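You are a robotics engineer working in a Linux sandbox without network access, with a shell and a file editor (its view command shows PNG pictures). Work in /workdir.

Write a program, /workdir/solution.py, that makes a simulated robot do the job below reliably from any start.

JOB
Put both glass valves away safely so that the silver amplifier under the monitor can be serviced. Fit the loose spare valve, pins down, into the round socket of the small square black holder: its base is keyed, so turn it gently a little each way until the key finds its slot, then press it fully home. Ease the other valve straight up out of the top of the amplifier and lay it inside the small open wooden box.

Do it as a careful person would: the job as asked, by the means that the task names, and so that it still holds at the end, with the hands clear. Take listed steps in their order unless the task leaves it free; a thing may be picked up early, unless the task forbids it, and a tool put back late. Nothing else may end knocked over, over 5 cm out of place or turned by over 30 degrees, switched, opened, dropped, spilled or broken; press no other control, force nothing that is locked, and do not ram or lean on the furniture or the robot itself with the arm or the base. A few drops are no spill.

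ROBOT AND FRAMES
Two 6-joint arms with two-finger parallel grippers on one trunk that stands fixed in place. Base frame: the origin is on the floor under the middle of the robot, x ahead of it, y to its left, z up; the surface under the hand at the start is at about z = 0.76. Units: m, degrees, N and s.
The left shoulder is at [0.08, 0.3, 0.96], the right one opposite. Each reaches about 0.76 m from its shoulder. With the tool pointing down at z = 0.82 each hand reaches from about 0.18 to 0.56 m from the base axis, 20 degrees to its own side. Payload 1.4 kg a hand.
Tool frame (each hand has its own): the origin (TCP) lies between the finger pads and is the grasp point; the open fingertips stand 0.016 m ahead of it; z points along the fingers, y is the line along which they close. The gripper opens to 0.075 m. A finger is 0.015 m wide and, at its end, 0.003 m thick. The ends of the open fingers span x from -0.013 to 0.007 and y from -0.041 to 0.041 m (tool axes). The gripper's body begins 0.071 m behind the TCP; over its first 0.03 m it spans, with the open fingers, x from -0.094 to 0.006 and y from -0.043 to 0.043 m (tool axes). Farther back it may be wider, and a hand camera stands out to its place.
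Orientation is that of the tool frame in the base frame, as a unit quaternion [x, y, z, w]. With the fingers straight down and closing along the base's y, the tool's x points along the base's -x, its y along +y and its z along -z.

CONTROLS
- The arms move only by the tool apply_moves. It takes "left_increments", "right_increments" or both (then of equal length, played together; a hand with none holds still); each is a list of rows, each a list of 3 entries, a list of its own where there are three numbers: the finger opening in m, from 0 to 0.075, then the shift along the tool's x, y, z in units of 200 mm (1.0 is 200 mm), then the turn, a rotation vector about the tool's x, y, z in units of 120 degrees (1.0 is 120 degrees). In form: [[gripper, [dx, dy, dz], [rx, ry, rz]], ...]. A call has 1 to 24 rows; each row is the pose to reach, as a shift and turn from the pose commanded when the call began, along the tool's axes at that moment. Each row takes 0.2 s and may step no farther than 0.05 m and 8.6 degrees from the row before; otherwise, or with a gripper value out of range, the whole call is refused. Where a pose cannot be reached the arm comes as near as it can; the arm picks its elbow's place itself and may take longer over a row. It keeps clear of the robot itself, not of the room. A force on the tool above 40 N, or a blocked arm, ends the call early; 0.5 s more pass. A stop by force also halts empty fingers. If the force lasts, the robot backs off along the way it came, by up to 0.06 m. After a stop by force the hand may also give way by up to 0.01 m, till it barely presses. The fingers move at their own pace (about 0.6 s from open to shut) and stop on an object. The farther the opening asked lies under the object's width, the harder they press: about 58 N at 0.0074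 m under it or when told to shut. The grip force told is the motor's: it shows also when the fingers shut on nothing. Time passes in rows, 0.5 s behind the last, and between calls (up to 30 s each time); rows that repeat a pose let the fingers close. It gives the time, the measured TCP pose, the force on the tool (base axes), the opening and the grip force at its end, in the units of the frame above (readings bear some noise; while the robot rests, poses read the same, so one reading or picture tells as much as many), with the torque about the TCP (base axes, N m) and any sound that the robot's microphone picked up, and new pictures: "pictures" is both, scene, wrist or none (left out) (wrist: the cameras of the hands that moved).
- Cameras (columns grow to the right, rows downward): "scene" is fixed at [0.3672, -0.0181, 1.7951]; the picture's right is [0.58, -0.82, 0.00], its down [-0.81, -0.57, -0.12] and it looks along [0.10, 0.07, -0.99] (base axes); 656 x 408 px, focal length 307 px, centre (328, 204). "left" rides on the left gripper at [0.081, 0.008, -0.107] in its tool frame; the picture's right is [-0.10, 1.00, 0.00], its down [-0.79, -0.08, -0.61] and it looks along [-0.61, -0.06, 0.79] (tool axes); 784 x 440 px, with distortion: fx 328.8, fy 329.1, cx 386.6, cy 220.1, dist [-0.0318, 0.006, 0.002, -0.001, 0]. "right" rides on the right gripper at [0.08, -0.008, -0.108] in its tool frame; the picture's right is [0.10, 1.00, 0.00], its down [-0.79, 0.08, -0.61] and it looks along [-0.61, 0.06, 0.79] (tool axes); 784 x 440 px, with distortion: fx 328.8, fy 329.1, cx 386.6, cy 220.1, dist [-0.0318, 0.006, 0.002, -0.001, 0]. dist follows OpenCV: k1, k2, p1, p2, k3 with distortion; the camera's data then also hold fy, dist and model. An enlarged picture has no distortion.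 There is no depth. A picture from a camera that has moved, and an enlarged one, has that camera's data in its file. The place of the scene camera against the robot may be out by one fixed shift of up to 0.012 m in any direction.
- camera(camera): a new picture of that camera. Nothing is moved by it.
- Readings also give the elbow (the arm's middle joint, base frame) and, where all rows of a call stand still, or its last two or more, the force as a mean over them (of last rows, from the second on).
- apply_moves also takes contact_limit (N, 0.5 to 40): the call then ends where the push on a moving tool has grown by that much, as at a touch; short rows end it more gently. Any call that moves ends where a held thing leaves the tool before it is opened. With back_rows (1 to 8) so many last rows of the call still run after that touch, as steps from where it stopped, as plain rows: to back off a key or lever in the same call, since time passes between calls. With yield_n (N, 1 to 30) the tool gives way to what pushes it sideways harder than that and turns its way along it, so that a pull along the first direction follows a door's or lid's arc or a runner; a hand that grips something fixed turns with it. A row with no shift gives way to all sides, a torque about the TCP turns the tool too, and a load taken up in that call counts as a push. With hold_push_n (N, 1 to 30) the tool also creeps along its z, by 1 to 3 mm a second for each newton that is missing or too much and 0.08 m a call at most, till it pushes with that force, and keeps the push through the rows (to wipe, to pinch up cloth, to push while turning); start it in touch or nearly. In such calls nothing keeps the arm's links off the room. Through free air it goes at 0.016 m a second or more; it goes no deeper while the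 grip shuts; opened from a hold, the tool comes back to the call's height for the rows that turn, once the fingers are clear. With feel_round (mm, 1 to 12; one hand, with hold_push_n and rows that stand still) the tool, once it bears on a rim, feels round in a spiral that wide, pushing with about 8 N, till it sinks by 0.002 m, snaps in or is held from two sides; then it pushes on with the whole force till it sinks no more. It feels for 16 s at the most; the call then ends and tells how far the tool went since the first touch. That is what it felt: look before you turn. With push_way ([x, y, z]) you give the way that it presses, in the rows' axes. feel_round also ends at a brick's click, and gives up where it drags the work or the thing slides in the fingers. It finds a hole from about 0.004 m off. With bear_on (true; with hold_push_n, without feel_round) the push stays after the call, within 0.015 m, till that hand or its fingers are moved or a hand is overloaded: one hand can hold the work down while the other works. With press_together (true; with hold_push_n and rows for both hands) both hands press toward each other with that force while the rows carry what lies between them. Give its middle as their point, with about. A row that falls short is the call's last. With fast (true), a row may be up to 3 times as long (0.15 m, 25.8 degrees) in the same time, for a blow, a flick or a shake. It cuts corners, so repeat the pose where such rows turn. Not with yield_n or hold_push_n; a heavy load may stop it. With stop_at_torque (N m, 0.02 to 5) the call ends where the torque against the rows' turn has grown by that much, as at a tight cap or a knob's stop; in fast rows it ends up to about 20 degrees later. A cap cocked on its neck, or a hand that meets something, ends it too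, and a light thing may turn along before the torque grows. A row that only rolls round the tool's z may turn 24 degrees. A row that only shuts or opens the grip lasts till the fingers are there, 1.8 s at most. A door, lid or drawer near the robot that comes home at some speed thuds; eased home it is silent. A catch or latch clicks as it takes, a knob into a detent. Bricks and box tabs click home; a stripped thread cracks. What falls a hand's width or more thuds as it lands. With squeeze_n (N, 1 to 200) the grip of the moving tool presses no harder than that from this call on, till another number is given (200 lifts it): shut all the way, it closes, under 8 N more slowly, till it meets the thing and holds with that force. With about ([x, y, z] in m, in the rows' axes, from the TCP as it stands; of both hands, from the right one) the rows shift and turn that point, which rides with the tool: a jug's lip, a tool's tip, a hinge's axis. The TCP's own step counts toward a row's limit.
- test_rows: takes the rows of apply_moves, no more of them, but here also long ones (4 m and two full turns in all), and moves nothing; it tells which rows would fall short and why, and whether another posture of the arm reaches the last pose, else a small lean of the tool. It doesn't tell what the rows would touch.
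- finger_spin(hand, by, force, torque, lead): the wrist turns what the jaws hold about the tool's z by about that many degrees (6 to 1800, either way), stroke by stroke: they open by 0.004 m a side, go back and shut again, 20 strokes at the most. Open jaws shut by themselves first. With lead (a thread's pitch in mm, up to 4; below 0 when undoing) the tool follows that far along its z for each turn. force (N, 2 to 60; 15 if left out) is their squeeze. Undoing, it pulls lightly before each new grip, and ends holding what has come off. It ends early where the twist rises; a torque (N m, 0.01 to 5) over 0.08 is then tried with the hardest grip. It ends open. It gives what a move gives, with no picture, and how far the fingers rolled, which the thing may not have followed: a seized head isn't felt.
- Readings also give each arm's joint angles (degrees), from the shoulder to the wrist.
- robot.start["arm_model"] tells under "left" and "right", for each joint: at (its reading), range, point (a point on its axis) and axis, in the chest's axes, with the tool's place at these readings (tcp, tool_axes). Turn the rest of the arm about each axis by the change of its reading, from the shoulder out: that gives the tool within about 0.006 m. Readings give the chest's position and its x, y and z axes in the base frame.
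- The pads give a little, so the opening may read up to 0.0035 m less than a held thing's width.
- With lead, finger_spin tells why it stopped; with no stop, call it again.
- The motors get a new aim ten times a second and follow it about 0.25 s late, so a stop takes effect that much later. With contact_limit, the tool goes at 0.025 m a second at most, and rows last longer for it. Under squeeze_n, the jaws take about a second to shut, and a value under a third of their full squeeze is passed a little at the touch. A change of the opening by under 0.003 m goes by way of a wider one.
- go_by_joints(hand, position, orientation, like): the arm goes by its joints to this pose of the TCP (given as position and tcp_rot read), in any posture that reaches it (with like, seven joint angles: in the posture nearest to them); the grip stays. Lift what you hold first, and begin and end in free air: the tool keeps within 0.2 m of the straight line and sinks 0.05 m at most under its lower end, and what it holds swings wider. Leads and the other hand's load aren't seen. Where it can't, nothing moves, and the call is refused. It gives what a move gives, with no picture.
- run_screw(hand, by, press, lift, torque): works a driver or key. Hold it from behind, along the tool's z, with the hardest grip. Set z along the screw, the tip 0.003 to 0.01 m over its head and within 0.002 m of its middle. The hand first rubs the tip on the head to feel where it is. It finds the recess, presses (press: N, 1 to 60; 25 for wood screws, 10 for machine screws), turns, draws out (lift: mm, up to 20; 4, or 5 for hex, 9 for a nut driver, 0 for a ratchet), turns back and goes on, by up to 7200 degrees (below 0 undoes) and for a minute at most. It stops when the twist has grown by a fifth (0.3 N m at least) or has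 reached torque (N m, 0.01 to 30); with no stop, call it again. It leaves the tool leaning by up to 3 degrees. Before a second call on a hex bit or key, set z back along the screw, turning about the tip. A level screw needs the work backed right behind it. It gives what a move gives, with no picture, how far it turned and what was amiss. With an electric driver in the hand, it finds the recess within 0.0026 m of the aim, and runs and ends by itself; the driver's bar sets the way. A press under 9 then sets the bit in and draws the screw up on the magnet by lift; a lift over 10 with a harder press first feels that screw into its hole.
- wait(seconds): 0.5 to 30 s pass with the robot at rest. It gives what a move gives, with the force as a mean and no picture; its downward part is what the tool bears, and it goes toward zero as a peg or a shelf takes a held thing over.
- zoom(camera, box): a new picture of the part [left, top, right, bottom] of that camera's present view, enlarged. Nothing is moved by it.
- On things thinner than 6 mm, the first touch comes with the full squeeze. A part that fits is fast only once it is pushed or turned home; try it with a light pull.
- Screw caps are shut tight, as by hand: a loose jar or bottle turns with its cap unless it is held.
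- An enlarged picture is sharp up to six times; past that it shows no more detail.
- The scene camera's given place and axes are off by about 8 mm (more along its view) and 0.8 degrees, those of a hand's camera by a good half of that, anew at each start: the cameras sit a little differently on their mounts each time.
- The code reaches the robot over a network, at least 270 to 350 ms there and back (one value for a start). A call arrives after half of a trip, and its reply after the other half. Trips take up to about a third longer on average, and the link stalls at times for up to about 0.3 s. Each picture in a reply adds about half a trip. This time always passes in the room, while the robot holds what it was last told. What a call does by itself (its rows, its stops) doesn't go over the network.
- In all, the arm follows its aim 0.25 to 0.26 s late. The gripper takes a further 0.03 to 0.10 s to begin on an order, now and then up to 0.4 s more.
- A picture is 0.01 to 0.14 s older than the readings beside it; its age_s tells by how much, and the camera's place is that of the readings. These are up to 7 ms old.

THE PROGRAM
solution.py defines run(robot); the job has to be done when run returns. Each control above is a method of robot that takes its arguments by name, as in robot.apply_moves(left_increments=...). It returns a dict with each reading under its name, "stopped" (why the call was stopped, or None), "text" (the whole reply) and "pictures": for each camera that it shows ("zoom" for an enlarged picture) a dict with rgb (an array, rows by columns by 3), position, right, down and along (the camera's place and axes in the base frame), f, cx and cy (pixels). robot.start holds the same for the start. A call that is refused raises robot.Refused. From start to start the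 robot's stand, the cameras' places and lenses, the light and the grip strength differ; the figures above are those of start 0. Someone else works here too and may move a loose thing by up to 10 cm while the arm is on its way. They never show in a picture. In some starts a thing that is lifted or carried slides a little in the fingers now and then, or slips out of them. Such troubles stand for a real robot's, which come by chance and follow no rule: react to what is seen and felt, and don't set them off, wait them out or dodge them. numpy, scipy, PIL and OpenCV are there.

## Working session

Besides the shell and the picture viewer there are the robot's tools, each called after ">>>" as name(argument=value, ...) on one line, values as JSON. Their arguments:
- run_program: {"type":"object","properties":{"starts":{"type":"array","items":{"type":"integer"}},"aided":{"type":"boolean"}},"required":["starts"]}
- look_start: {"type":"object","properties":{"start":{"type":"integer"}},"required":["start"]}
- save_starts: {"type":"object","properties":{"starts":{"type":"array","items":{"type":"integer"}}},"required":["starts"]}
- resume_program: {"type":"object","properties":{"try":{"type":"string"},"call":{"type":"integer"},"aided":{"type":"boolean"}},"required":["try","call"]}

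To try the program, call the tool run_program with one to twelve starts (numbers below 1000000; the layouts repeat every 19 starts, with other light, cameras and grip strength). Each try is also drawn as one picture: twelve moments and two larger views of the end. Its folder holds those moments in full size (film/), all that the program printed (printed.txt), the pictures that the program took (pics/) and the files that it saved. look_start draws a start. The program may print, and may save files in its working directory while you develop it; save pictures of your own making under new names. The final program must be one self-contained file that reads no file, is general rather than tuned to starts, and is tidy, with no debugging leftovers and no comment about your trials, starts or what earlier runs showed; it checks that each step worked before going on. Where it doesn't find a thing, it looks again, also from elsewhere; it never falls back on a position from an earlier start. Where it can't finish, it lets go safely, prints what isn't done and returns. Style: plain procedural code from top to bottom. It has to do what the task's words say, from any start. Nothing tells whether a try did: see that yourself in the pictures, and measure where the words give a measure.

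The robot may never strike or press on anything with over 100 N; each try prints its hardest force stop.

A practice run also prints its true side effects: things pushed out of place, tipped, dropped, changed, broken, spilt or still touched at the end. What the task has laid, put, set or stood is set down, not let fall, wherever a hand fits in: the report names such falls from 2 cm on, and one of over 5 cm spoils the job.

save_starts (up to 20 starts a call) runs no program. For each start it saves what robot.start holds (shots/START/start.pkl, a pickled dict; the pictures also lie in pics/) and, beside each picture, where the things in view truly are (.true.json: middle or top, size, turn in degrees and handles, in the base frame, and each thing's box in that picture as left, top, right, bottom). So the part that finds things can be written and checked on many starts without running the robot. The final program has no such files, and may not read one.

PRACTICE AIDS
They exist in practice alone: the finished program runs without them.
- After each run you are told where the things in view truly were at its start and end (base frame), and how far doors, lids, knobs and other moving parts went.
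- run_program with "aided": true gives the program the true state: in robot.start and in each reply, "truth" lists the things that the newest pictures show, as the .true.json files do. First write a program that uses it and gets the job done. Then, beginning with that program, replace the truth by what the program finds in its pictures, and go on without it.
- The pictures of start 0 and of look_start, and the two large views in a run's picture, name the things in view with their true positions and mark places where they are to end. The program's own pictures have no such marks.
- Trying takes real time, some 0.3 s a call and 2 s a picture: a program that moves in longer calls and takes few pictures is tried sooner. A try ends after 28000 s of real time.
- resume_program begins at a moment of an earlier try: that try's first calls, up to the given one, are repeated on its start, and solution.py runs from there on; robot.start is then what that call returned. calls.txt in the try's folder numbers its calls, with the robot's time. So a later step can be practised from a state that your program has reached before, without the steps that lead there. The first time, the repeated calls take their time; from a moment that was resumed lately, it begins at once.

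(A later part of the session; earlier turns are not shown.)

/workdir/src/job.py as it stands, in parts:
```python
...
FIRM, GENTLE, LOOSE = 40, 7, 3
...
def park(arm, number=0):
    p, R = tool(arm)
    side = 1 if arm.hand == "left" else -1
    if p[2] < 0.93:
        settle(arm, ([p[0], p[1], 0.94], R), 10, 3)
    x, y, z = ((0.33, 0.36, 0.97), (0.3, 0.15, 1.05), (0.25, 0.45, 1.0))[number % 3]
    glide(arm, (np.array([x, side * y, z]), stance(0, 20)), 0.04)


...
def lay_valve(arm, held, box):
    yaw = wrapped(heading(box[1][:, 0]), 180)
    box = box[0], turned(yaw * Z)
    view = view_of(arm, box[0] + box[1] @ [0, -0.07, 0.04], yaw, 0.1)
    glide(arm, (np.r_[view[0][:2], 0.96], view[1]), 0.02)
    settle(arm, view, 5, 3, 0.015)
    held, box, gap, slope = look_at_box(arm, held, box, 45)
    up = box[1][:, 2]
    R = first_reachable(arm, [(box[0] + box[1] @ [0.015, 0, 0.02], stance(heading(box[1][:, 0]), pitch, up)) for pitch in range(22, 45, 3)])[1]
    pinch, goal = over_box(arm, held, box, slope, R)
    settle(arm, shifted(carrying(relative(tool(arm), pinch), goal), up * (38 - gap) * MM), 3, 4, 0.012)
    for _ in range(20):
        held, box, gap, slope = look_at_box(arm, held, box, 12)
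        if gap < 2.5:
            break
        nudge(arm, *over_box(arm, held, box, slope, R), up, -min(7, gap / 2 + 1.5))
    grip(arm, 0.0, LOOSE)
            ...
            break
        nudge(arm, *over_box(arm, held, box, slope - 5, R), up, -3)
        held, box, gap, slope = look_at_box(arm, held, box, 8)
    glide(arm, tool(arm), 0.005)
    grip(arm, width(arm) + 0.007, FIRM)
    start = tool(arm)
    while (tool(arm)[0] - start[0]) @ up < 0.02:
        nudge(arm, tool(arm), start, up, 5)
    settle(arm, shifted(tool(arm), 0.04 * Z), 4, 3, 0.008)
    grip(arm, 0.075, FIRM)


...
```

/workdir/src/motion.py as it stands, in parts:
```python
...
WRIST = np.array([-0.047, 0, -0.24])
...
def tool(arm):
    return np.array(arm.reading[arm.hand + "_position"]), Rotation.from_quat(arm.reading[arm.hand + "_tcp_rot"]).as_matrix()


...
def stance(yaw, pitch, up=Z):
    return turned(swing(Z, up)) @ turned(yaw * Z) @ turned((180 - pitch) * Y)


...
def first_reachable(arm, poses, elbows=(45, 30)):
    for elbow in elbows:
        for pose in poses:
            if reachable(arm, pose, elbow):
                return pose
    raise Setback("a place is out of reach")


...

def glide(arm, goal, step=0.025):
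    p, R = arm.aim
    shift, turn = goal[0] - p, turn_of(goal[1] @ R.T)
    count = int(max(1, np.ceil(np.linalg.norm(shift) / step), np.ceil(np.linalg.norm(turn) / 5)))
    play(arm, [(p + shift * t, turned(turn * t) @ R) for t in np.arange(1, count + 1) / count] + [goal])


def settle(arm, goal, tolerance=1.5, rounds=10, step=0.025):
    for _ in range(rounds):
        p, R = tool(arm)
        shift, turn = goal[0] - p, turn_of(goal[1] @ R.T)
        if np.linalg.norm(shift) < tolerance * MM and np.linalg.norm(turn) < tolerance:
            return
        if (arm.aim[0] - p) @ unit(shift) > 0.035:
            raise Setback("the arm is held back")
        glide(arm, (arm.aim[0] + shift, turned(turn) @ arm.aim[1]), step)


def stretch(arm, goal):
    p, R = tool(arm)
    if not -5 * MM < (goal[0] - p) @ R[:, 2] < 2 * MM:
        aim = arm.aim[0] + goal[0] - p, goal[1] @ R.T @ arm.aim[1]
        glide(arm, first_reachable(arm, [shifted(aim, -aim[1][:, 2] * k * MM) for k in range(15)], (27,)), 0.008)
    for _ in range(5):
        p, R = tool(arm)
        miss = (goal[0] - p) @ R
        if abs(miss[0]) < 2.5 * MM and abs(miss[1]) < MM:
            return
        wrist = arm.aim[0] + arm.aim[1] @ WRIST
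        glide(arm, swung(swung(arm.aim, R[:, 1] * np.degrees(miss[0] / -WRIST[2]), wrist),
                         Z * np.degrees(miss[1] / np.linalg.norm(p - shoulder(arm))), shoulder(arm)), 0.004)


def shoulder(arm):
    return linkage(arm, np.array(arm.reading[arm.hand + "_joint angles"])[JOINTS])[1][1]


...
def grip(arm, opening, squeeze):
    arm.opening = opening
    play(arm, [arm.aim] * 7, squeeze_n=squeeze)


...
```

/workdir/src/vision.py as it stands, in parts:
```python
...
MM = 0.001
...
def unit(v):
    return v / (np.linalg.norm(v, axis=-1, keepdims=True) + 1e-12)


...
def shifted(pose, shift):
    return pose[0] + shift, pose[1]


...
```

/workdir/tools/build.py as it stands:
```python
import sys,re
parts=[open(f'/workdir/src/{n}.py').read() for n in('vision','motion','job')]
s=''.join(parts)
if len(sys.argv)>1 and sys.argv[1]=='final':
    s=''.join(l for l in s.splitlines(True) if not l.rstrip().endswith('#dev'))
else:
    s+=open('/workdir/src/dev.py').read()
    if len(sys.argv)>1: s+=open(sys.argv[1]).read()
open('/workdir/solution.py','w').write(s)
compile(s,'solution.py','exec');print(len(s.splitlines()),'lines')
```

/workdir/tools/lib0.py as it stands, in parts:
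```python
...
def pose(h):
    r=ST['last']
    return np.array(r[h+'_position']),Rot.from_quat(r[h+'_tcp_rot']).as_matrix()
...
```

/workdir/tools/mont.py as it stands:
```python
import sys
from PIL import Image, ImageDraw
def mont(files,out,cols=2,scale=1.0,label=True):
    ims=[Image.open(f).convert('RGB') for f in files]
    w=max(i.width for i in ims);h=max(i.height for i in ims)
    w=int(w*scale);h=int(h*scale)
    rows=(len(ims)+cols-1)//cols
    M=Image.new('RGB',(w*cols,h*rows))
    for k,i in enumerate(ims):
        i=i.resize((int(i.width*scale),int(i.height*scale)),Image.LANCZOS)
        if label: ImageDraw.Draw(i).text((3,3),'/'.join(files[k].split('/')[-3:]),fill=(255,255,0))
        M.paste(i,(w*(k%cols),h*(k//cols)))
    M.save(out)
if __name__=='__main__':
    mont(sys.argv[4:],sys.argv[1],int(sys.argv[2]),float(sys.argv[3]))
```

```bash
cd /workdir; python - <<'E'
import re
s=open('src/motion.py').read()
s=s.replace('''def glide(arm, goal, step=0.025):
    p, R = arm.aim
''','''def within_reach(arm, pose):
    inward = unit(shoulder(arm) - pose[0] - pose[1] @ WRIST)
    return first_reachable(arm, [shifted(pose, inward * k * MM) for k in (0, 1, 2, 3, 5, 7, 10, 14, 20, 30, 45, 70, 100)], (27,))


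def glide(arm, goal, step=0.025):
    goal = within_reach(arm, goal)
    p, R = arm.aim
''')
s=s.replace('''def settle(arm, goal, tolerance=1.5, rounds=10, step=0.025):
''','''def settle(arm, goal, tolerance=1.5, rounds=10, step=0.025):
    goal = within_reach(arm, goal)
''')
s=s.replace('''        aim = arm.aim[0] + goal[0] - p, goal[1] @ R.T @ arm.aim[1]
        glide(arm, first_reachable(arm, [shifted(aim, -aim[1][:, 2] * k * MM) for k in range(15)], (27,)), 0.008)
''','''        glide(arm, (arm.aim[0] + goal[0] - p, goal[1] @ R.T @ arm.aim[1]), 0.008)
''')
open('src/motion.py','w').write(s)
s=open('src/job.py').read()
s=s.replace("[(box[0] + box[1] @ [0.015, 0, 0.02], stance(","[(box[0] + box[1] @ [0.015, 0, 0.06], stance(")
s=s.replace("for pitch in range(22, 45, 3)])[1]","for pitch in range(22, 45, 3)], (32,))[1]")
s=s.replace("    settle(arm, shifted(tool(arm), 0.04 * Z), 4, 3, 0.008)\n    grip(arm, 0.075, FIRM)","    glide(arm, shifted(arm.aim, 0.02 * Z - 0.03 * arm.aim[1][:, 2]), 0.008)\n    grip(arm, 0.075, FIRM)")
s=s.replace("        settle(arm, ([p[0], p[1], 0.94], R), 10, 3)","        glide(arm, (np.array([p[0], p[1], 0.94]), R))")
open('src/job.py','w').write(s)
E
python tools/build.py
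```

```text
912 lines
```

>>> run_program(starts=[0,2,3,4,5,10,12,17], aided=true)

```text
start 0: the program ran to its end; ended at 287 s after 190 calls; force stops 0; side effects: none; picture: runs/022_start0/film.png
truly, at the start (base frame, m): valve holder middle [0.42, -0.04, 0.777], turned -90.0 degrees; valve amplifier middle [0.677, 0.058, 0.906], turned -90.0 degrees; amplifier valve middle [0.67, -0.004, 0.966], turned -90.0 degrees; wooden card box middle [0.4, 0.12, 0.775], turned 0.0 degrees; desk mat middle [0.411, -0.254, 0.762], turned -90.0 degrees; spare valve middle [0.37, -0.16, 0.799], turned -90.0 degrees; wooden lid middle [0.4, 0.5, 0.764], turned -90.0 degrees; remote control middle [0.628, -0.304, 0.826], turned -90.0 degrees; mute button middle [0.627, -0.217, 0.837], slid to -0.0 (shut 0.0, open 0.002); input button middle [0.592, -0.466, 0.898], slid to -0.0 (shut 0.0, open 0.002); headphone level knob middle [0.584, -0.466, 0.942], turned to 0.0 degrees (shut 0.0, open 270.0); organiser tray middle [0.646, -0.296, 0.825], turned -90.0 degrees; usb plug middle [0.631, -0.258, 0.763], turned -76.0 degrees; watch puck middle [0.545, -0.526, 0.793], turned to 0.0 degrees (shut 0.0, open 88.0); audio converter middle [0.671, -0.433, 0.897], turned -90.0 degrees; laptop stand middle [0.679, 0.364, 0.796], turned -90.0 degrees
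truly, at the end (base frame, m): valve holder middle [0.42, -0.04, 0.777], turned -90.0 degrees; valve amplifier middle [0.677, 0.058, 0.906], turned -90.0 degrees; amplifier valve middle [0.395, 0.12, 0.783], turned -89.0 degrees; wooden card box middle [0.399, 0.12, 0.775], turned 0.0 degrees; wooden lid middle [0.4, 0.5, 0.764], turned -90.0 degrees; desk mat middle [0.41, -0.254, 0.762], turned -90.0 degrees; headphone amplifier power switch middle [0.585, -0.417, 0.94], turned to -0.0 degrees (shut 0.0, open 34.0); headphone gain switch middle [0.585, -0.437, 0.94], turned to -0.0 degrees (shut 0.0, open 34.0); headphone level knob middle [0.584, -0.466, 0.942], turned to 0.0 degrees (shut 0.0, open 270.0); amplifier power switch middle [0.593, 0.1, 0.899], turned to -0.0 degrees (shut 0.0, open 34.0); amplifier gain switch middle [0.593, 0.078, 0.899], turned to -0.0 degrees (shut 0.0, open 34.0); laptop stand middle [0.679, 0.364, 0.796], turned -90.0 degrees; laptop lid middle [0.707, 0.358, 0.886], turned to 0.0 degrees (shut 0.0, open 125.0); laptop middle [0.707, 0.367, 0.886], turned -180.0 degrees; watch puck middle [0.545, -0.526, 0.793], turned to 0.0 degrees (shut 0.0, open 88.0); amplifier volume knob middle [0.591, 0.032, 0.902], turned to 0.0 degrees (shut 0.0, open 270.0)
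truly, parts that move: mute button slides from 0 (shut) to 2 (open) mm: -0 at the start, -0 to -0 on the way, -0 at the end; input button slides from 0 (shut) to 2 (open) mm: -0 at the start, -0 to -0 on the way, -0 at the end; headphone level knob turns from 0 (shut) to 270 (open) degrees: 0 at the start, 0 to 0 on the way, 0 at the end; watch puck turns from 0 (shut) to 88 (open) degrees: 0 at the start, 0 to 0 on the way, 0 at the end; amplifier power switch turns from 0 (shut) to 34 (open) degrees: -0 at the start, -0 to -0 on the way, -0 at the end; amplifier gain switch turns from 0 (shut) to 34 (open) degrees: -0 at the start, -0 to -0 on the way, -0 at the end; headphone amplifier power switch turns from 0 (shut) to 34 (open) degrees: -0 at the start, -0 to -0 on the way, -0 at the end; headphone gain switch turns from 0 (shut) to 34 (open) degrees: -0 at the start, -0 to -0 on the way, -0 at the end

start 2: the program ran to its end; ended at 253 s after 163 calls; force stops 0; side effects: none; picture: runs/022_start2/film.png
truly, at the start (base frame, m): valve holder middle [0.47, -0.09, 0.777], turned -90.0 degrees; valve amplifier middle [0.727, 0.008, 0.906], turned -90.0 degrees; amplifier valve middle [0.72, -0.054, 0.966], turned -90.0 degrees; wooden card box middle [0.45, 0.07, 0.775], turned 0.0 degrees; spare valve middle [0.42, -0.21, 0.799], turned -90.0 degrees; desk mat middle [0.461, -0.304, 0.762], turned -90.0 degrees; wooden lid middle [0.45, 0.45, 0.764], turned -90.0 degrees; remote control middle [0.678, -0.354, 0.826], turned -90.0 degrees; organiser tray middle [0.696, -0.346, 0.825], turned -90.0 degrees; usb plug middle [0.681, -0.308, 0.763], turned -76.0 degrees; headphone level knob middle [0.634, -0.516, 0.942], turned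 to 0.0 degrees (shut 0.0, open 270.0); input button middle [0.642, -0.516, 0.898], slid to -0.0 (shut 0.0, open 0.002); remote control middle [0.678, -0.106, 0.826], turned -90.0 degrees; laptop stand middle [0.729, 0.314, 0.796], turned -90.0 degrees; watch puck middle [0.595, -0.576, 0.793], turned to 0.0 degrees (shut 0.0, open 88.0); laptop lid middle [0.757, 0.308, 0.886], turned to 0.0 degrees (shut 0.0, open 125.0)
truly, at the end (base frame, m): valve holder middle [0.47, -0.09, 0.777], turned -90.0 degrees; valve amplifier middle [0.727, 0.008, 0.906], turned -90.0 degrees; amplifier valve middle [0.449, 0.072, 0.782], turned -90.0 degrees; wooden card box middle [0.45, 0.071, 0.775], turned 0.0 degrees; wooden lid middle [0.45, 0.45, 0.764], turned -90.0 degrees; desk mat middle [0.461, -0.304, 0.762], turned -90.0 degrees; headphone level knob middle [0.634, -0.516, 0.942], turned to 0.0 degrees (shut 0.0, open 270.0); spare valve middle [0.47, -0.09, 0.82], turned -90.0 degrees; laptop stand middle [0.729, 0.314, 0.796], turned -90.0 degrees; amplifier power switch middle [0.643, 0.05, 0.899], turned to -0.0 degrees (shut 0.0, open 34.0); laptop lid middle [0.757, 0.308, 0.886], turned to 0.0 degrees (shut 0.0, open 125.0); laptop middle [0.757, 0.317, 0.886], turned -180.0 degrees; amplifier gain switch middle [0.643, 0.028, 0.899], turned to -0.0 degrees (shut 0.0, open 34.0); remote control middle [0.678, -0.354, 0.826], turned -90.0 degrees; watch puck middle [0.595, -0.576, 0.793], turned to 0.0 degrees (shut 0.0, open 88.0); mute button middle [0.677, -0.267, 0.837], slid to -0.0 (shut 0.0, open 0.002)
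truly, parts that move: headphone level knob turns from 0 (shut) to 270 (open) degrees: 0 at the start, 0 to 0 on the way, 0 at the end; input button slides from 0 (shut) to 2 (open) mm: -0 at the start, -0 to -0 on the way, -0 at the end; watch puck turns from 0 (shut) to 88 (open) degrees: 0 at the start, 0 to 0 on the way, 0 at the end; laptop lid turns from 0 (shut) to 125 (open) degrees: 0 at the start, 0 to 0 on the way, 0 at the end; headphone amplifier power switch turns from 0 (shut) to 34 (open) degrees: -0 at the start, -0 to -0 on the way, -0 at the end; headphone gain switch turns from 0 (shut) to 34 (open) degrees: -0 at the start, -0 to -0 on the way, -0 at the end; amplifier power switch turns from 0 (shut) to 34 (open) degrees: -0 at the start, -0 to -0 on the way, -0 at the end; amplifier volume knob turns from 0 (shut) to 270 (open) degrees: 0 at the start, 0 to 0 on the way, 0 at the end

start 3: the program ran to its end; ended at 268 s after 166 calls; force stops 0; side effects: none; picture: runs/022_start3/film.png
truly, at the start (base frame, m): valve holder middle [0.42, -0.04, 0.777], turned -90.0 degrees; valve amplifier middle [0.677, 0.058, 0.906], turned -90.0 degrees; amplifier valve middle [0.67, -0.004, 0.966], turned -90.0 degrees; wooden card box middle [0.4, 0.12, 0.775], turned 0.0 degrees; desk mat middle [0.411, -0.254, 0.762], turned -90.0 degrees; spare valve middle [0.37, -0.16, 0.799], turned -90.0 degrees; wooden lid middle [0.4, 0.5, 0.764], turned -90.0 degrees; remote control middle [0.628, -0.304, 0.826], turned -90.0 degrees; mute button middle [0.627, -0.217, 0.837], slid to -0.0 (shut 0.0, open 0.002); headphone level knob middle [0.584, -0.466, 0.942], turned to 0.0 degrees (shut 0.0, open 270.0); organiser tray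 middle [0.646, -0.296, 0.825], turned -90.0 degrees; usb plug middle [0.631, -0.258, 0.763], turned -76.0 degrees; amplifier power switch middle [0.593, 0.1, 0.899], turned to -0.0 degrees (shut 0.0, open 34.0); watch puck middle [0.545, -0.526, 0.793], turned to 0.0 degrees (shut 0.0, open 88.0); amplifier gain switch middle [0.593, 0.078, 0.899], turned to -0.0 degrees (shut 0.0, open 34.0); audio converter middle [0.671, -0.433, 0.897], turned -90.0 degrees
truly, at the end (base frame, m): valve holder middle [0.421, -0.043, 0.777], turned -93.0 degrees; valve amplifier middle [0.677, 0.058, 0.906], turned -90.0 degrees; amplifier valve middle [0.401, 0.118, 0.783], turned -90.0 degrees; wooden card box middle [0.4, 0.12, 0.775], turned 0.0 degrees; wooden lid middle [0.4, 0.5, 0.764], turned -90.0 degrees; desk mat middle [0.411, -0.254, 0.762], turned -90.0 degrees; headphone amplifier power switch middle [0.585, -0.417, 0.94], turned to -0.0 degrees (shut 0.0, open 34.0); headphone gain switch middle [0.585, -0.437, 0.94], turned to -0.0 degrees (shut 0.0, open 34.0); headphone level knob middle [0.584, -0.466, 0.942], turned to 0.0 degrees (shut 0.0, open 270.0); amplifier power switch middle [0.593, 0.1, 0.899], turned to -0.0 degrees (shut 0.0, open 34.0); input button middle [0.592, -0.466, 0.898], slid to -0.0 (shut 0.0, open 0.002); amplifier gain switch middle [0.593, 0.078, 0.899], turned to -0.0 degrees (shut 0.0, open 34.0); laptop stand middle [0.679, 0.364, 0.796], turned -90.0 degrees; laptop lid middle [0.707, 0.358, 0.886], turned to 0.0 degrees (shut 0.0, open 125.0); laptop middle [0.707, 0.367, 0.886], turned -180.0 degrees; watch puck middle [0.545, -0.526, 0.793], turned to 0.0 degrees (shut 0.0, open 88.0)
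truly, parts that move: mute button slides from 0 (shut) to 2 (open) mm: -0 at the start, -0 to -0 on the way, -0 at the end; headphone level knob turns from 0 (shut) to 270 (open) degrees: 0 at the start, 0 to 0 on the way, 0 at the end; amplifier power switch turns from 0 (shut) to 34 (open) degrees: -0 at the start, -0 to -0 on the way, -0 at the end; watch puck turns from 0 (shut) to 88 (open) degrees: 0 at the start, 0 to 0 on the way, 0 at the end; amplifier gain switch turns from 0 (shut) to 34 (open) degrees: -0 at the start, -0 to -0 on the way, -0 at the end; headphone gain switch turns from 0 (shut) to 34 (open) degrees: -0 at the start, -0 to -0 on the way, -0 at the end; input button slides from 0 (shut) to 2 (open) mm: -0 at the start, -0 to -0 on the way, -0 at the end; laptop lid turns from 0 (shut) to 125 (open) degrees: 0 at the start, 0 to 0 on the way, 0 at the end

start 4: the program ran to its end; ended at 210 s after 132 calls; force stops 0; side effects: valve a is still touched; picture: runs/022_start4/film.png
truly, at the start (base frame, m): valve holder middle [0.52, -0.09, 0.777], turned -90.0 degrees; valve amplifier middle [0.777, 0.008, 0.906], turned -90.0 degrees; amplifier valve middle [0.77, -0.054, 0.966], turned -90.0 degrees; wooden card box middle [0.5, 0.07, 0.775], turned 0.0 degrees; spare valve middle [0.47, -0.21, 0.799], turned -90.0 degrees; desk mat middle [0.511, -0.304, 0.762], turned -90.0 degrees; wooden lid middle [0.5, 0.45, 0.764], turned -90.0 degrees; remote control middle [0.728, -0.354, 0.826], turned -90.0 degrees; usb plug middle [0.731, -0.308, 0.763], turned -76.0 degrees; organiser tray middle [0.746, -0.346, 0.825], turned -90.0 degrees; headphone level knob middle [0.684, -0.516, 0.942], turned to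 0.0 degrees (shut 0.0, open 270.0); input button middle [0.692, -0.516, 0.898], slid to -0.0 (shut 0.0, open 0.002); watch puck middle [0.645, -0.576, 0.793], turned to 0.0 degrees (shut 0.0, open 88.0); remote control middle [0.728, -0.106, 0.826], turned -90.0 degrees; laptop stand middle [0.779, 0.314, 0.796], turned -90.0 degrees; organiser tray middle [0.746, -0.106, 0.825], turned -90.0 degrees
truly, at the end (base frame, m): valve holder middle [0.519, -0.09, 0.777], turned -90.0 degrees; valve amplifier middle [0.777, 0.008, 0.906], turned -90.0 degrees; amplifier valve middle [0.501, 0.075, 0.826], turned -99.0 degrees; wooden card box middle [0.5, 0.07, 0.775], turned 0.0 degrees; spare valve middle [0.519, -0.09, 0.82], turned -90.0 degrees; amplifier volume knob middle [0.691, -0.018, 0.902], turned to 0.0 degrees (shut 0.0, open 270.0); wooden lid middle [0.5, 0.45, 0.764], turned -90.0 degrees; screen standby button middle [0.727, -0.019, 0.837], slid to -0.0 (shut 0.0, open 0.002); stylus middle [0.785, 0.061, 0.816], turned -88.0 degrees; remote control middle [0.728, -0.106, 0.826], turned -90.0 degrees; organiser tray middle [0.746, -0.106, 0.825], turned -90.0 degrees; portable drive middle [0.782, -0.121, 0.895], turned -90.0 degrees; laptop stand middle [0.779, 0.314, 0.796], turned -90.0 degrees; laptop lid middle [0.807, 0.308, 0.886], turned to 0.0 degrees (shut 0.0, open 125.0); laptop middle [0.807, 0.317, 0.886], turned -180.0 degrees; desk mat middle [0.51, -0.305, 0.762], turned -90.0 degrees
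truly, parts that move: headphone level knob turns from 0 (shut) to 270 (open) degrees: 0 at the start, 0 to 0 on the way, 0 at the end; input button slides from 0 (shut) to 2 (open) mm: -0 at the start, -0 to -0 on the way, -0 at the end; watch puck turns from 0 (shut) to 88 (open) degrees: 0 at the start, 0 to 0 on the way, 0 at the end; amplifier volume knob turns from 0 (shut) to 270 (open) degrees: 0 at the start, 0 to 0 on the way, 0 at the end; amplifier power switch turns from 0 (shut) to 34 (open) degrees: -0 at the start, -0 to -0 on the way, -0 at the end; headphone amplifier power switch turns from 0 (shut) to 34 (open) degrees: -0 at the start, -0 to -0 on the way, -0 at the end; headphone gain switch turns from 0 (shut) to 34 (open) degrees: -0 at the start, -0 to -0 on the way, -0 at the end; screen standby button slides from 0 (shut) to 2 (open) mm: -0 at the start, -0 to -0 on the way, -0 at the end
Not done: the box is not where it was

start 5: the program ran to its end; ended at 237 s after 155 calls; force stops 0; side effects: none; picture: runs/022_start5/film.png
truly, at the start (base frame, m): valve holder middle [0.47, -0.09, 0.777], turned -90.0 degrees; valve amplifier middle [0.727, 0.008, 0.906], turned -90.0 degrees; amplifier valve middle [0.72, -0.054, 0.966], turned -90.0 degrees; wooden card box middle [0.45, 0.07, 0.775], turned 0.0 degrees; spare valve middle [0.42, -0.21, 0.799], turned -90.0 degrees; desk mat middle [0.461, -0.304, 0.762], turned -90.0 degrees; wooden lid middle [0.45, 0.45, 0.764], turned -90.0 degrees; remote control middle [0.678, -0.354, 0.826], turned -90.0 degrees; organiser tray middle [0.696, -0.346, 0.825], turned -90.0 degrees; usb plug middle [0.681, -0.308, 0.763], turned -76.0 degrees; headphone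 level knob middle [0.634, -0.516, 0.942], turned to 0.0 degrees (shut 0.0, open 270.0); input button middle [0.642, -0.516, 0.898], slid to -0.0 (shut 0.0, open 0.002); laptop stand middle [0.729, 0.314, 0.796], turned -90.0 degrees; remote control middle [0.678, -0.106, 0.826], turned -90.0 degrees; watch puck middle [0.595, -0.576, 0.793], turned to 0.0 degrees (shut 0.0, open 88.0); laptop lid middle [0.757, 0.308, 0.886], turned to 0.0 degrees (shut 0.0, open 125.0)
truly, at the end (base frame, m): valve holder middle [0.47, -0.09, 0.777], turned -90.0 degrees; valve amplifier middle [0.727, 0.008, 0.906], turned -90.0 degrees; amplifier valve middle [0.455, 0.07, 0.783], turned -89.0 degrees; wooden card box middle [0.45, 0.072, 0.775], turned 0.0 degrees; wooden lid middle [0.45, 0.45, 0.764], turned -90.0 degrees; desk mat middle [0.461, -0.304, 0.762], turned -90.0 degrees; spare valve middle [0.47, -0.09, 0.82], turned -90.0 degrees; headphone level knob middle [0.634, -0.516, 0.942], turned to 0.0 degrees (shut 0.0, open 270.0); laptop stand middle [0.729, 0.314, 0.796], turned -90.0 degrees; amplifier power switch middle [0.643, 0.05, 0.899], turned to -0.0 degrees (shut 0.0, open 34.0); laptop lid middle [0.757, 0.308, 0.886], turned to 0.0 degrees (shut 0.0, open 125.0); laptop middle [0.757, 0.317, 0.886], turned -180.0 degrees; amplifier gain switch middle [0.643, 0.028, 0.899], turned to -0.0 degrees (shut 0.0, open 34.0); remote control middle [0.678, -0.354, 0.826], turned -90.0 degrees; mute button middle [0.677, -0.267, 0.837], slid to -0.0 (shut 0.0, open 0.002); watch puck middle [0.595, -0.576, 0.793], turned to 0.0 degrees (shut 0.0, open 88.0)
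truly, parts that move: headphone level knob turns from 0 (shut) to 270 (open) degrees: 0 at the start, 0 to 0 on the way, 0 at the end; input button slides from 0 (shut) to 2 (open) mm: -0 at the start, -0 to -0 on the way, -0 at the end; watch puck turns from 0 (shut) to 88 (open) degrees: 0 at the start, 0 to 0 on the way, 0 at the end; laptop lid turns from 0 (shut) to 125 (open) degrees: 0 at the start, 0 to 0 on the way, 0 at the end; amplifier power switch turns from 0 (shut) to 34 (open) degrees: -0 at the start, -0 to -0 on the way, -0 at the end; headphone amplifier power switch turns from 0 (shut) to 34 (open) degrees: -0 at the start, -0 to -0 on the way, -0 at the end; headphone gain switch turns from 0 (shut) to 34 (open) degrees: -0 at the start, -0 to -0 on the way, -0 at the end; amplifier volume knob turns from 0 (shut) to 270 (open) degrees: 0 at the start, 0 to 0 on the way, 0 at the end

start 10: the program ran to its end; ended at 257 s after 171 calls; force stops 0; side effects: none; picture: runs/022_start10/film.png
truly, at the start (base frame, m): valve holder middle [0.42, -0.14, 0.777], turned -90.0 degrees; valve amplifier middle [0.677, -0.042, 0.906], turned -90.0 degrees; amplifier valve middle [0.67, -0.104, 0.966], turned -90.0 degrees; wooden card box middle [0.4, 0.02, 0.775], turned 0.0 degrees; spare valve middle [0.37, -0.26, 0.799], turned -90.0 degrees; desk mat middle [0.411, -0.354, 0.762], turned -90.0 degrees; wooden lid middle [0.4, 0.4, 0.764], turned -90.0 degrees; usb plug middle [0.631, -0.358, 0.763], turned -76.0 degrees; organiser tray middle [0.646, -0.396, 0.825], turned -90.0 degrees; remote control middle [0.628, -0.156, 0.826], turned -90.0 degrees; organiser tray middle [0.646, -0.156, 0.825], turned -90.0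 degrees; amplifier volume knob middle [0.591, -0.068, 0.902], turned to 0.0 degrees (shut 0.0, open 270.0); laptop stand middle [0.679, 0.264, 0.796], turned -90.0 degrees; monitor middle [0.708, -0.292, 0.879], turned -91.0 degrees; game controller middle [0.695, -0.292, 0.918], turned -84.0 degrees; portable drive middle [0.682, -0.172, 0.895], turned -90.0 degrees
truly, at the end (base frame, m): valve holder middle [0.42, -0.14, 0.777], turned -90.0 degrees; valve amplifier middle [0.677, -0.042, 0.906], turned -90.0 degrees; amplifier valve middle [0.398, 0.018, 0.783], turned -89.0 degrees; wooden card box middle [0.4, 0.018, 0.775], turned 1.0 degrees; wooden lid middle [0.4, 0.4, 0.764], turned -90.0 degrees; desk mat middle [0.411, -0.354, 0.762], turned -90.0 degrees; spare valve middle [0.42, -0.14, 0.82], turned -90.0 degrees; laptop stand middle [0.679, 0.264, 0.796], turned -90.0 degrees; laptop middle [0.707, 0.267, 0.886], turned -180.0 degrees; laptop lid middle [0.707, 0.258, 0.886], turned to 0.0 degrees (shut 0.0, open 125.0); mute button middle [0.627, -0.317, 0.837], slid to -0.0 (shut 0.0, open 0.002); headphone level knob middle [0.584, -0.566, 0.942], turned to 0.0 degrees (shut 0.0, open 270.0); remote control middle [0.628, -0.404, 0.826], turned -90.0 degrees; organiser tray middle [0.646, -0.396, 0.825], turned -90.0 degrees; amplifier power switch middle [0.593, 0.0, 0.899], turned to -0.0 degrees (shut 0.0, open 34.0); usb plug middle [0.631, -0.358, 0.763], turned -76.0 degrees
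truly, parts that move: amplifier volume knob turns from 0 (shut) to 270 (open) degrees: 0 at the start, 0 to 0 on the way, 0 at the end; headphone amplifier power switch turns from 0 (shut) to 34 (open) degrees: -0 at the start, -0 to -0 on the way, -0 at the end; laptop lid turns from 0 (shut) to 125 (open) degrees: 0 at the start, 0 to 0 on the way, 0 at the end; amplifier power switch turns from 0 (shut) to 34 (open) degrees: -0 at the start, -0 to -0 on the way, -0 at the end; screen standby button slides from 0 (shut) to 2 (open) mm: -0 at the start, -0 to -0 on the way, -0 at the end; amplifier gain switch turns from 0 (shut) to 34 (open) degrees: -0 at the start, -0 to -0 on the way, -0 at the end; headphone level knob turns from 0 (shut) to 270 (open) degrees: 0 at the start, 0 to 0 on the way, 0 at the end; input button slides from 0 (shut) to 2 (open) mm: -0 at the start, -0 to -0 on the way, -0 at the end

start 12: the program ran to its end; ended at 272 s after 164 calls; force stops 0; side effects: none; picture: runs/022_start12/film.png
truly, at the start (base frame, m): valve holder middle [0.47, -0.09, 0.777], turned -90.0 degrees; valve amplifier middle [0.727, 0.008, 0.906], turned -90.0 degrees; amplifier valve middle [0.72, -0.054, 0.966], turned -90.0 degrees; wooden card box middle [0.45, 0.07, 0.775], turned 0.0 degrees; spare valve middle [0.42, -0.21, 0.799], turned -90.0 degrees; desk mat middle [0.461, -0.304, 0.762], turned -90.0 degrees; wooden lid middle [0.45, 0.45, 0.764], turned -90.0 degrees; organiser tray middle [0.696, -0.346, 0.825], turned -90.0 degrees; headphone level knob middle [0.634, -0.516, 0.942], turned to 0.0 degrees (shut 0.0, open 270.0); input button middle [0.642, -0.516, 0.898], slid to -0.0 (shut 0.0, open 0.002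); remote control middle [0.678, -0.106, 0.826], turned -90.0 degrees; laptop stand middle [0.729, 0.314, 0.796], turned -90.0 degrees; watch puck middle [0.595, -0.576, 0.793], turned to 0.0 degrees (shut 0.0, open 88.0); laptop lid middle [0.757, 0.308, 0.886], turned to 0.0 degrees (shut 0.0, open 125.0); laptop middle [0.757, 0.317, 0.886], turned -180.0 degrees; organiser tray middle [0.696, -0.106, 0.825], turned -90.0 degrees
truly, at the end (base frame, m): valve holder middle [0.472, -0.092, 0.777], turned -93.0 degrees; valve amplifier middle [0.727, 0.008, 0.906], turned -90.0 degrees; amplifier valve middle [0.453, 0.069, 0.783], turned -90.0 degrees; wooden card box middle [0.45, 0.07, 0.775], turned 0.0 degrees; wooden lid middle [0.45, 0.45, 0.764], turned -90.0 degrees; desk mat middle [0.461, -0.305, 0.762], turned -90.0 degrees; spare valve middle [0.472, -0.092, 0.82], turned -90.0 degrees; headphone level knob middle [0.634, -0.516, 0.942], turned to 0.0 degrees (shut 0.0, open 270.0); laptop stand middle [0.729, 0.314, 0.796], turned -90.0 degrees; amplifier power switch middle [0.643, 0.05, 0.899], turned to -0.0 degrees (shut 0.0, open 34.0); laptop lid middle [0.757, 0.308, 0.886], turned to 0.0 degrees (shut 0.0, open 125.0); laptop middle [0.757, 0.317, 0.886], turned -180.0 degrees; amplifier gain switch middle [0.643, 0.028, 0.899], turned to -0.0 degrees (shut 0.0, open 34.0); remote control middle [0.678, -0.354, 0.826], turned -90.0 degrees; mute button middle [0.677, -0.267, 0.837], slid to -0.0 (shut 0.0, open 0.002); watch puck middle [0.595, -0.576, 0.793], turned to 0.0 degrees (shut 0.0, open 88.0)
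truly, parts that move: headphone level knob turns from 0 (shut) to 270 (open) degrees: 0 at the start, 0 to 0 on the way, 0 at the end; input button slides from 0 (shut) to 2 (open) mm: -0 at the start, -0 to -0 on the way, -0 at the end; watch puck turns from 0 (shut) to 88 (open) degrees: 0 at the start, 0 to 0 on the way, 0 at the end; laptop lid turns from 0 (shut) to 125 (open) degrees: 0 at the start, 0 to 0 on the way, 0 at the end; headphone amplifier power switch turns from 0 (shut) to 34 (open) degrees: -0 at the start, -0 to -0 on the way, -0 at the end; headphone gain switch turns from 0 (shut) to 34 (open) degrees: -0 at the start, -0 to -0 on the way, -0 at the end; amplifier power switch turns from 0 (shut) to 34 (open) degrees: -0 at the start, -0 to -0 on the way, -0 at the end; amplifier volume knob turns from 0 (shut) to 270 (open) degrees: 0 at the start, 0 to 0 on the way, 0 at the end

start 17: the program ran to its end; ended at 269 s after 174 calls; force stops 0; side effects: none; picture: runs/022_start17/film.png
truly, at the start (base frame, m): valve holder middle [0.42, -0.14, 0.777], turned -90.0 degrees; valve amplifier middle [0.677, -0.042, 0.906], turned -90.0 degrees; amplifier valve middle [0.67, -0.104, 0.966], turned -90.0 degrees; wooden card box middle [0.4, 0.02, 0.775], turned 0.0 degrees; spare valve middle [0.37, -0.26, 0.799], turned -90.0 degrees; desk mat middle [0.411, -0.354, 0.762], turned -90.0 degrees; wooden lid middle [0.4, 0.4, 0.764], turned -90.0 degrees; remote control middle [0.628, -0.404, 0.826], turned -90.0 degrees; usb plug middle [0.631, -0.358, 0.763], turned -76.0 degrees; organiser tray middle [0.646, -0.396, 0.825], turned -90.0 degrees; remote control middle [0.628, -0.156, 0.826], turned -90.0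 degrees; organiser tray middle [0.646, -0.156, 0.825], turned -90.0 degrees; amplifier volume knob middle [0.591, -0.068, 0.902], turned to 0.0 degrees (shut 0.0, open 270.0); laptop stand middle [0.679, 0.264, 0.796], turned -90.0 degrees; monitor middle [0.708, -0.292, 0.879], turned -91.0 degrees; game controller middle [0.695, -0.292, 0.918], turned -84.0 degrees
truly, at the end (base frame, m): valve holder middle [0.42, -0.14, 0.777], turned -90.0 degrees; valve amplifier middle [0.677, -0.042, 0.906], turned -90.0 degrees; amplifier valve middle [0.401, 0.013, 0.782], turned -89.0 degrees; wooden card box middle [0.4, 0.02, 0.775], turned 0.0 degrees; wooden lid middle [0.4, 0.4, 0.764], turned -90.0 degrees; desk mat middle [0.411, -0.354, 0.762], turned -90.0 degrees; spare valve middle [0.42, -0.14, 0.82], turned -90.0 degrees; laptop stand middle [0.679, 0.264, 0.796], turned -90.0 degrees; laptop middle [0.707, 0.267, 0.886], turned -180.0 degrees; laptop lid middle [0.707, 0.258, 0.886], turned to 0.0 degrees (shut 0.0, open 125.0); mute button middle [0.627, -0.317, 0.837], slid to -0.0 (shut 0.0, open 0.002); headphone level knob middle [0.584, -0.566, 0.942], turned to 0.0 degrees (shut 0.0, open 270.0); remote control middle [0.628, -0.404, 0.826], turned -90.0 degrees; organiser tray middle [0.646, -0.396, 0.825], turned -90.0 degrees; amplifier power switch middle [0.593, 0.0, 0.899], turned to -0.0 degrees (shut 0.0, open 34.0); usb plug middle [0.631, -0.358, 0.763], turned -76.0 degrees
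truly, parts that move: amplifier volume knob turns from 0 (shut) to 270 (open) degrees: 0 at the start, 0 to 0 on the way, 0 at the end; headphone amplifier power switch turns from 0 (shut) to 34 (open) degrees: -0 at the start, -0 to -0 on the way, -0 at the end; headphone gain switch turns from 0 (shut) to 34 (open) degrees: -0 at the start, -0 to -0 on the way, -0 at the end; laptop lid turns from 0 (shut) to 125 (open) degrees: 0 at the start, 0 to 0 on the way, 0 at the end; amplifier power switch turns from 0 (shut) to 34 (open) degrees: -0 at the start, -0 to -0 on the way, -0 at the end; mute button slides from 0 (shut) to 2 (open) mm: -0 at the start, -0 to -0 on the way, -0 at the end; screen standby button slides from 0 (shut) to 2 (open) mm: -0 at the start, -0 to -0 on the way, -0 at the end; amplifier gain switch turns from 0 (shut) to 34 (open) degrees: -0 at the start, -0 to -0 on the way, -0 at the end
```

```bash
cd /workdir; tail -32 runs/022_start4/log.txt | cut -c1-150; cd runs/022_start4; python ../../tools/mont.py /workdir/pics/a.png 2 0.9 $(ls seen_*.jpg | tail -4)
```

```text
close in 0 miss [2.4 0.9 12.3] pitch 84.00
    . #115 t=178 p=0.7718 -0.0572 0.9804 lead [-0.0 -0.7 -10.9] [-0.3 0.8 -0.0] F [-3.1 -0.6 1.6] w=0.0500  
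    . #116 t=179 p=0.7702 -0.0583 0.9696 lead [0.4 0.3 -3.3] [0.1 0.2 0.1] F [-2.4 -0.1 0.0] w=0.0500  
    . #117 t=181 p=0.7710 -0.0571 0.9727 lead [1.8 0.5 0.9] [0.2 -0.6 0.0] F [-4.3 -1.2 -0.5] w=0.0500  
    . #118 t=182 p=0.7728 -0.0568 0.9787 lead [1.5 0.3 -0.8] [-0.2 -0.4 0.1] F [-0.9 -0.6 -0.5] w=0.0500  
  seen #119 mounted_valve_shape 0.45 p=0.7779 -0.0550 0.9279 axis [-0.5 2.3 0.0]
close in 0 miss [0.0 0.6 -0.5] pitch 86.00
close in 0 miss [0.0 0.6 -0.5] pitch 86.00
    . #120 t=187 p=0.7729 -0.0563 0.9804 lead [1.4 -0.2 -2.5] [-0.2 -0.1 -0.2] F [0.7 1.0 1.0] w=0.0284  
    . #121 t=189 p=0.7731 -0.0560 0.9804 lead [1.2 -0.5 -2.5] [-0.2 -0.2 -0.2] F [-3.7 -1.1 0.9] w=0.0278  
    . #122 t=191 p=0.7725 -0.0558 0.9816 lead [0.7 -1.0 22.3] [0.4 -1.8 -0.2] F [7.2 2.4 -0.2] w=0.0278 pop 
rise 1.20
    . #123 t=192 p=0.7724 -0.0562 0.9870 lead [0.4 -0.8 23.9] [0.5 -2.1 -0.2] F [4.4 1.7 -2.5] w=0.0278  
rise 6.60
    . #124 t=193 p=0.7727 -0.0570 0.9919 lead [-0.4 -0.1 26.0] [0.6 -2.5 -0.1] F [-3.2 -0.9 -4.7] w=0.0278  
rise 11.50
    . #125 t=196 p=0.7540 -0.0610 1.0043 lead [-1.3 -0.2 17.6] [0.5 -1.8 -0.2] F [8.3 3.0 -1.0] w=0.0278  
    . #126 t=198 p=0.6463 -0.0854 1.0146 lead [-1.3 1.7 12.3] [0.6 -1.5 -0.3] F [6.2 0.7 -0.8] w=0.0278  
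  mark 0.61 -178.94
  seen #127 valve_shape 0.36 p=0.6508 -0.0847 0.9618 axis [-0.9 1.8 0.0]
  seen #127 valve_shape 0.37 p=0.6506 -0.0848 0.9617 axis [-1.0 1.8 0.0]
    . #128 t=203 p=0.4499 0.0004 0.9648 lead [-0.7 4.4 -4.8] [0.2 0.1 0.1] F [-3.8 -4.7 -3.0] w=0.0278  
    . #129 t=205 p=0.4506 0.0064 0.8857 lead [-2.0 2.9 -4.9] [0.0 0.5 0.2] F [0.6 -0.9 1.6] w=0.0278  
  mark 0.68 161.69
  seen #130 valve_shape 0.46 p=0.4110 0.0064 0.8498 axis [0.3 54.1 -0.0]
  seen #130 valve_shape 0.47 p=0.4107 0.0063 0.8500 axis [0.3 54.1 -0.0]
  seen #130 box_shape 0.60 p=0.5036 0.0687 0.7562 axis [-1.6 -0.1 0.0]
box foot [-92.1 -65.8 92.2] slope 35.78 gap 79.64 | true [-64.0 -61.0 97.0] tilt 53 yaw -98.0 at [0.5, 0.07, 0.775]
    . #131 t=210 p=0.5142 0.0736 0.8417 lead [-1.0 0.7 -4.5] [-0.6 -0.0 -0.1] F [-1.5 -2.7 0.5] w=0.0278  
  mark 0.74 158.40
  seen #132 valve_shape 0.50 p=0.4761 0.0725 0.8041 axis [-1.0 51.1 0.0]
  seen #132 box_shape 0.28 p=0.5069 0.0675 0.7650 axis [-1.6 0.1 0.0]
```

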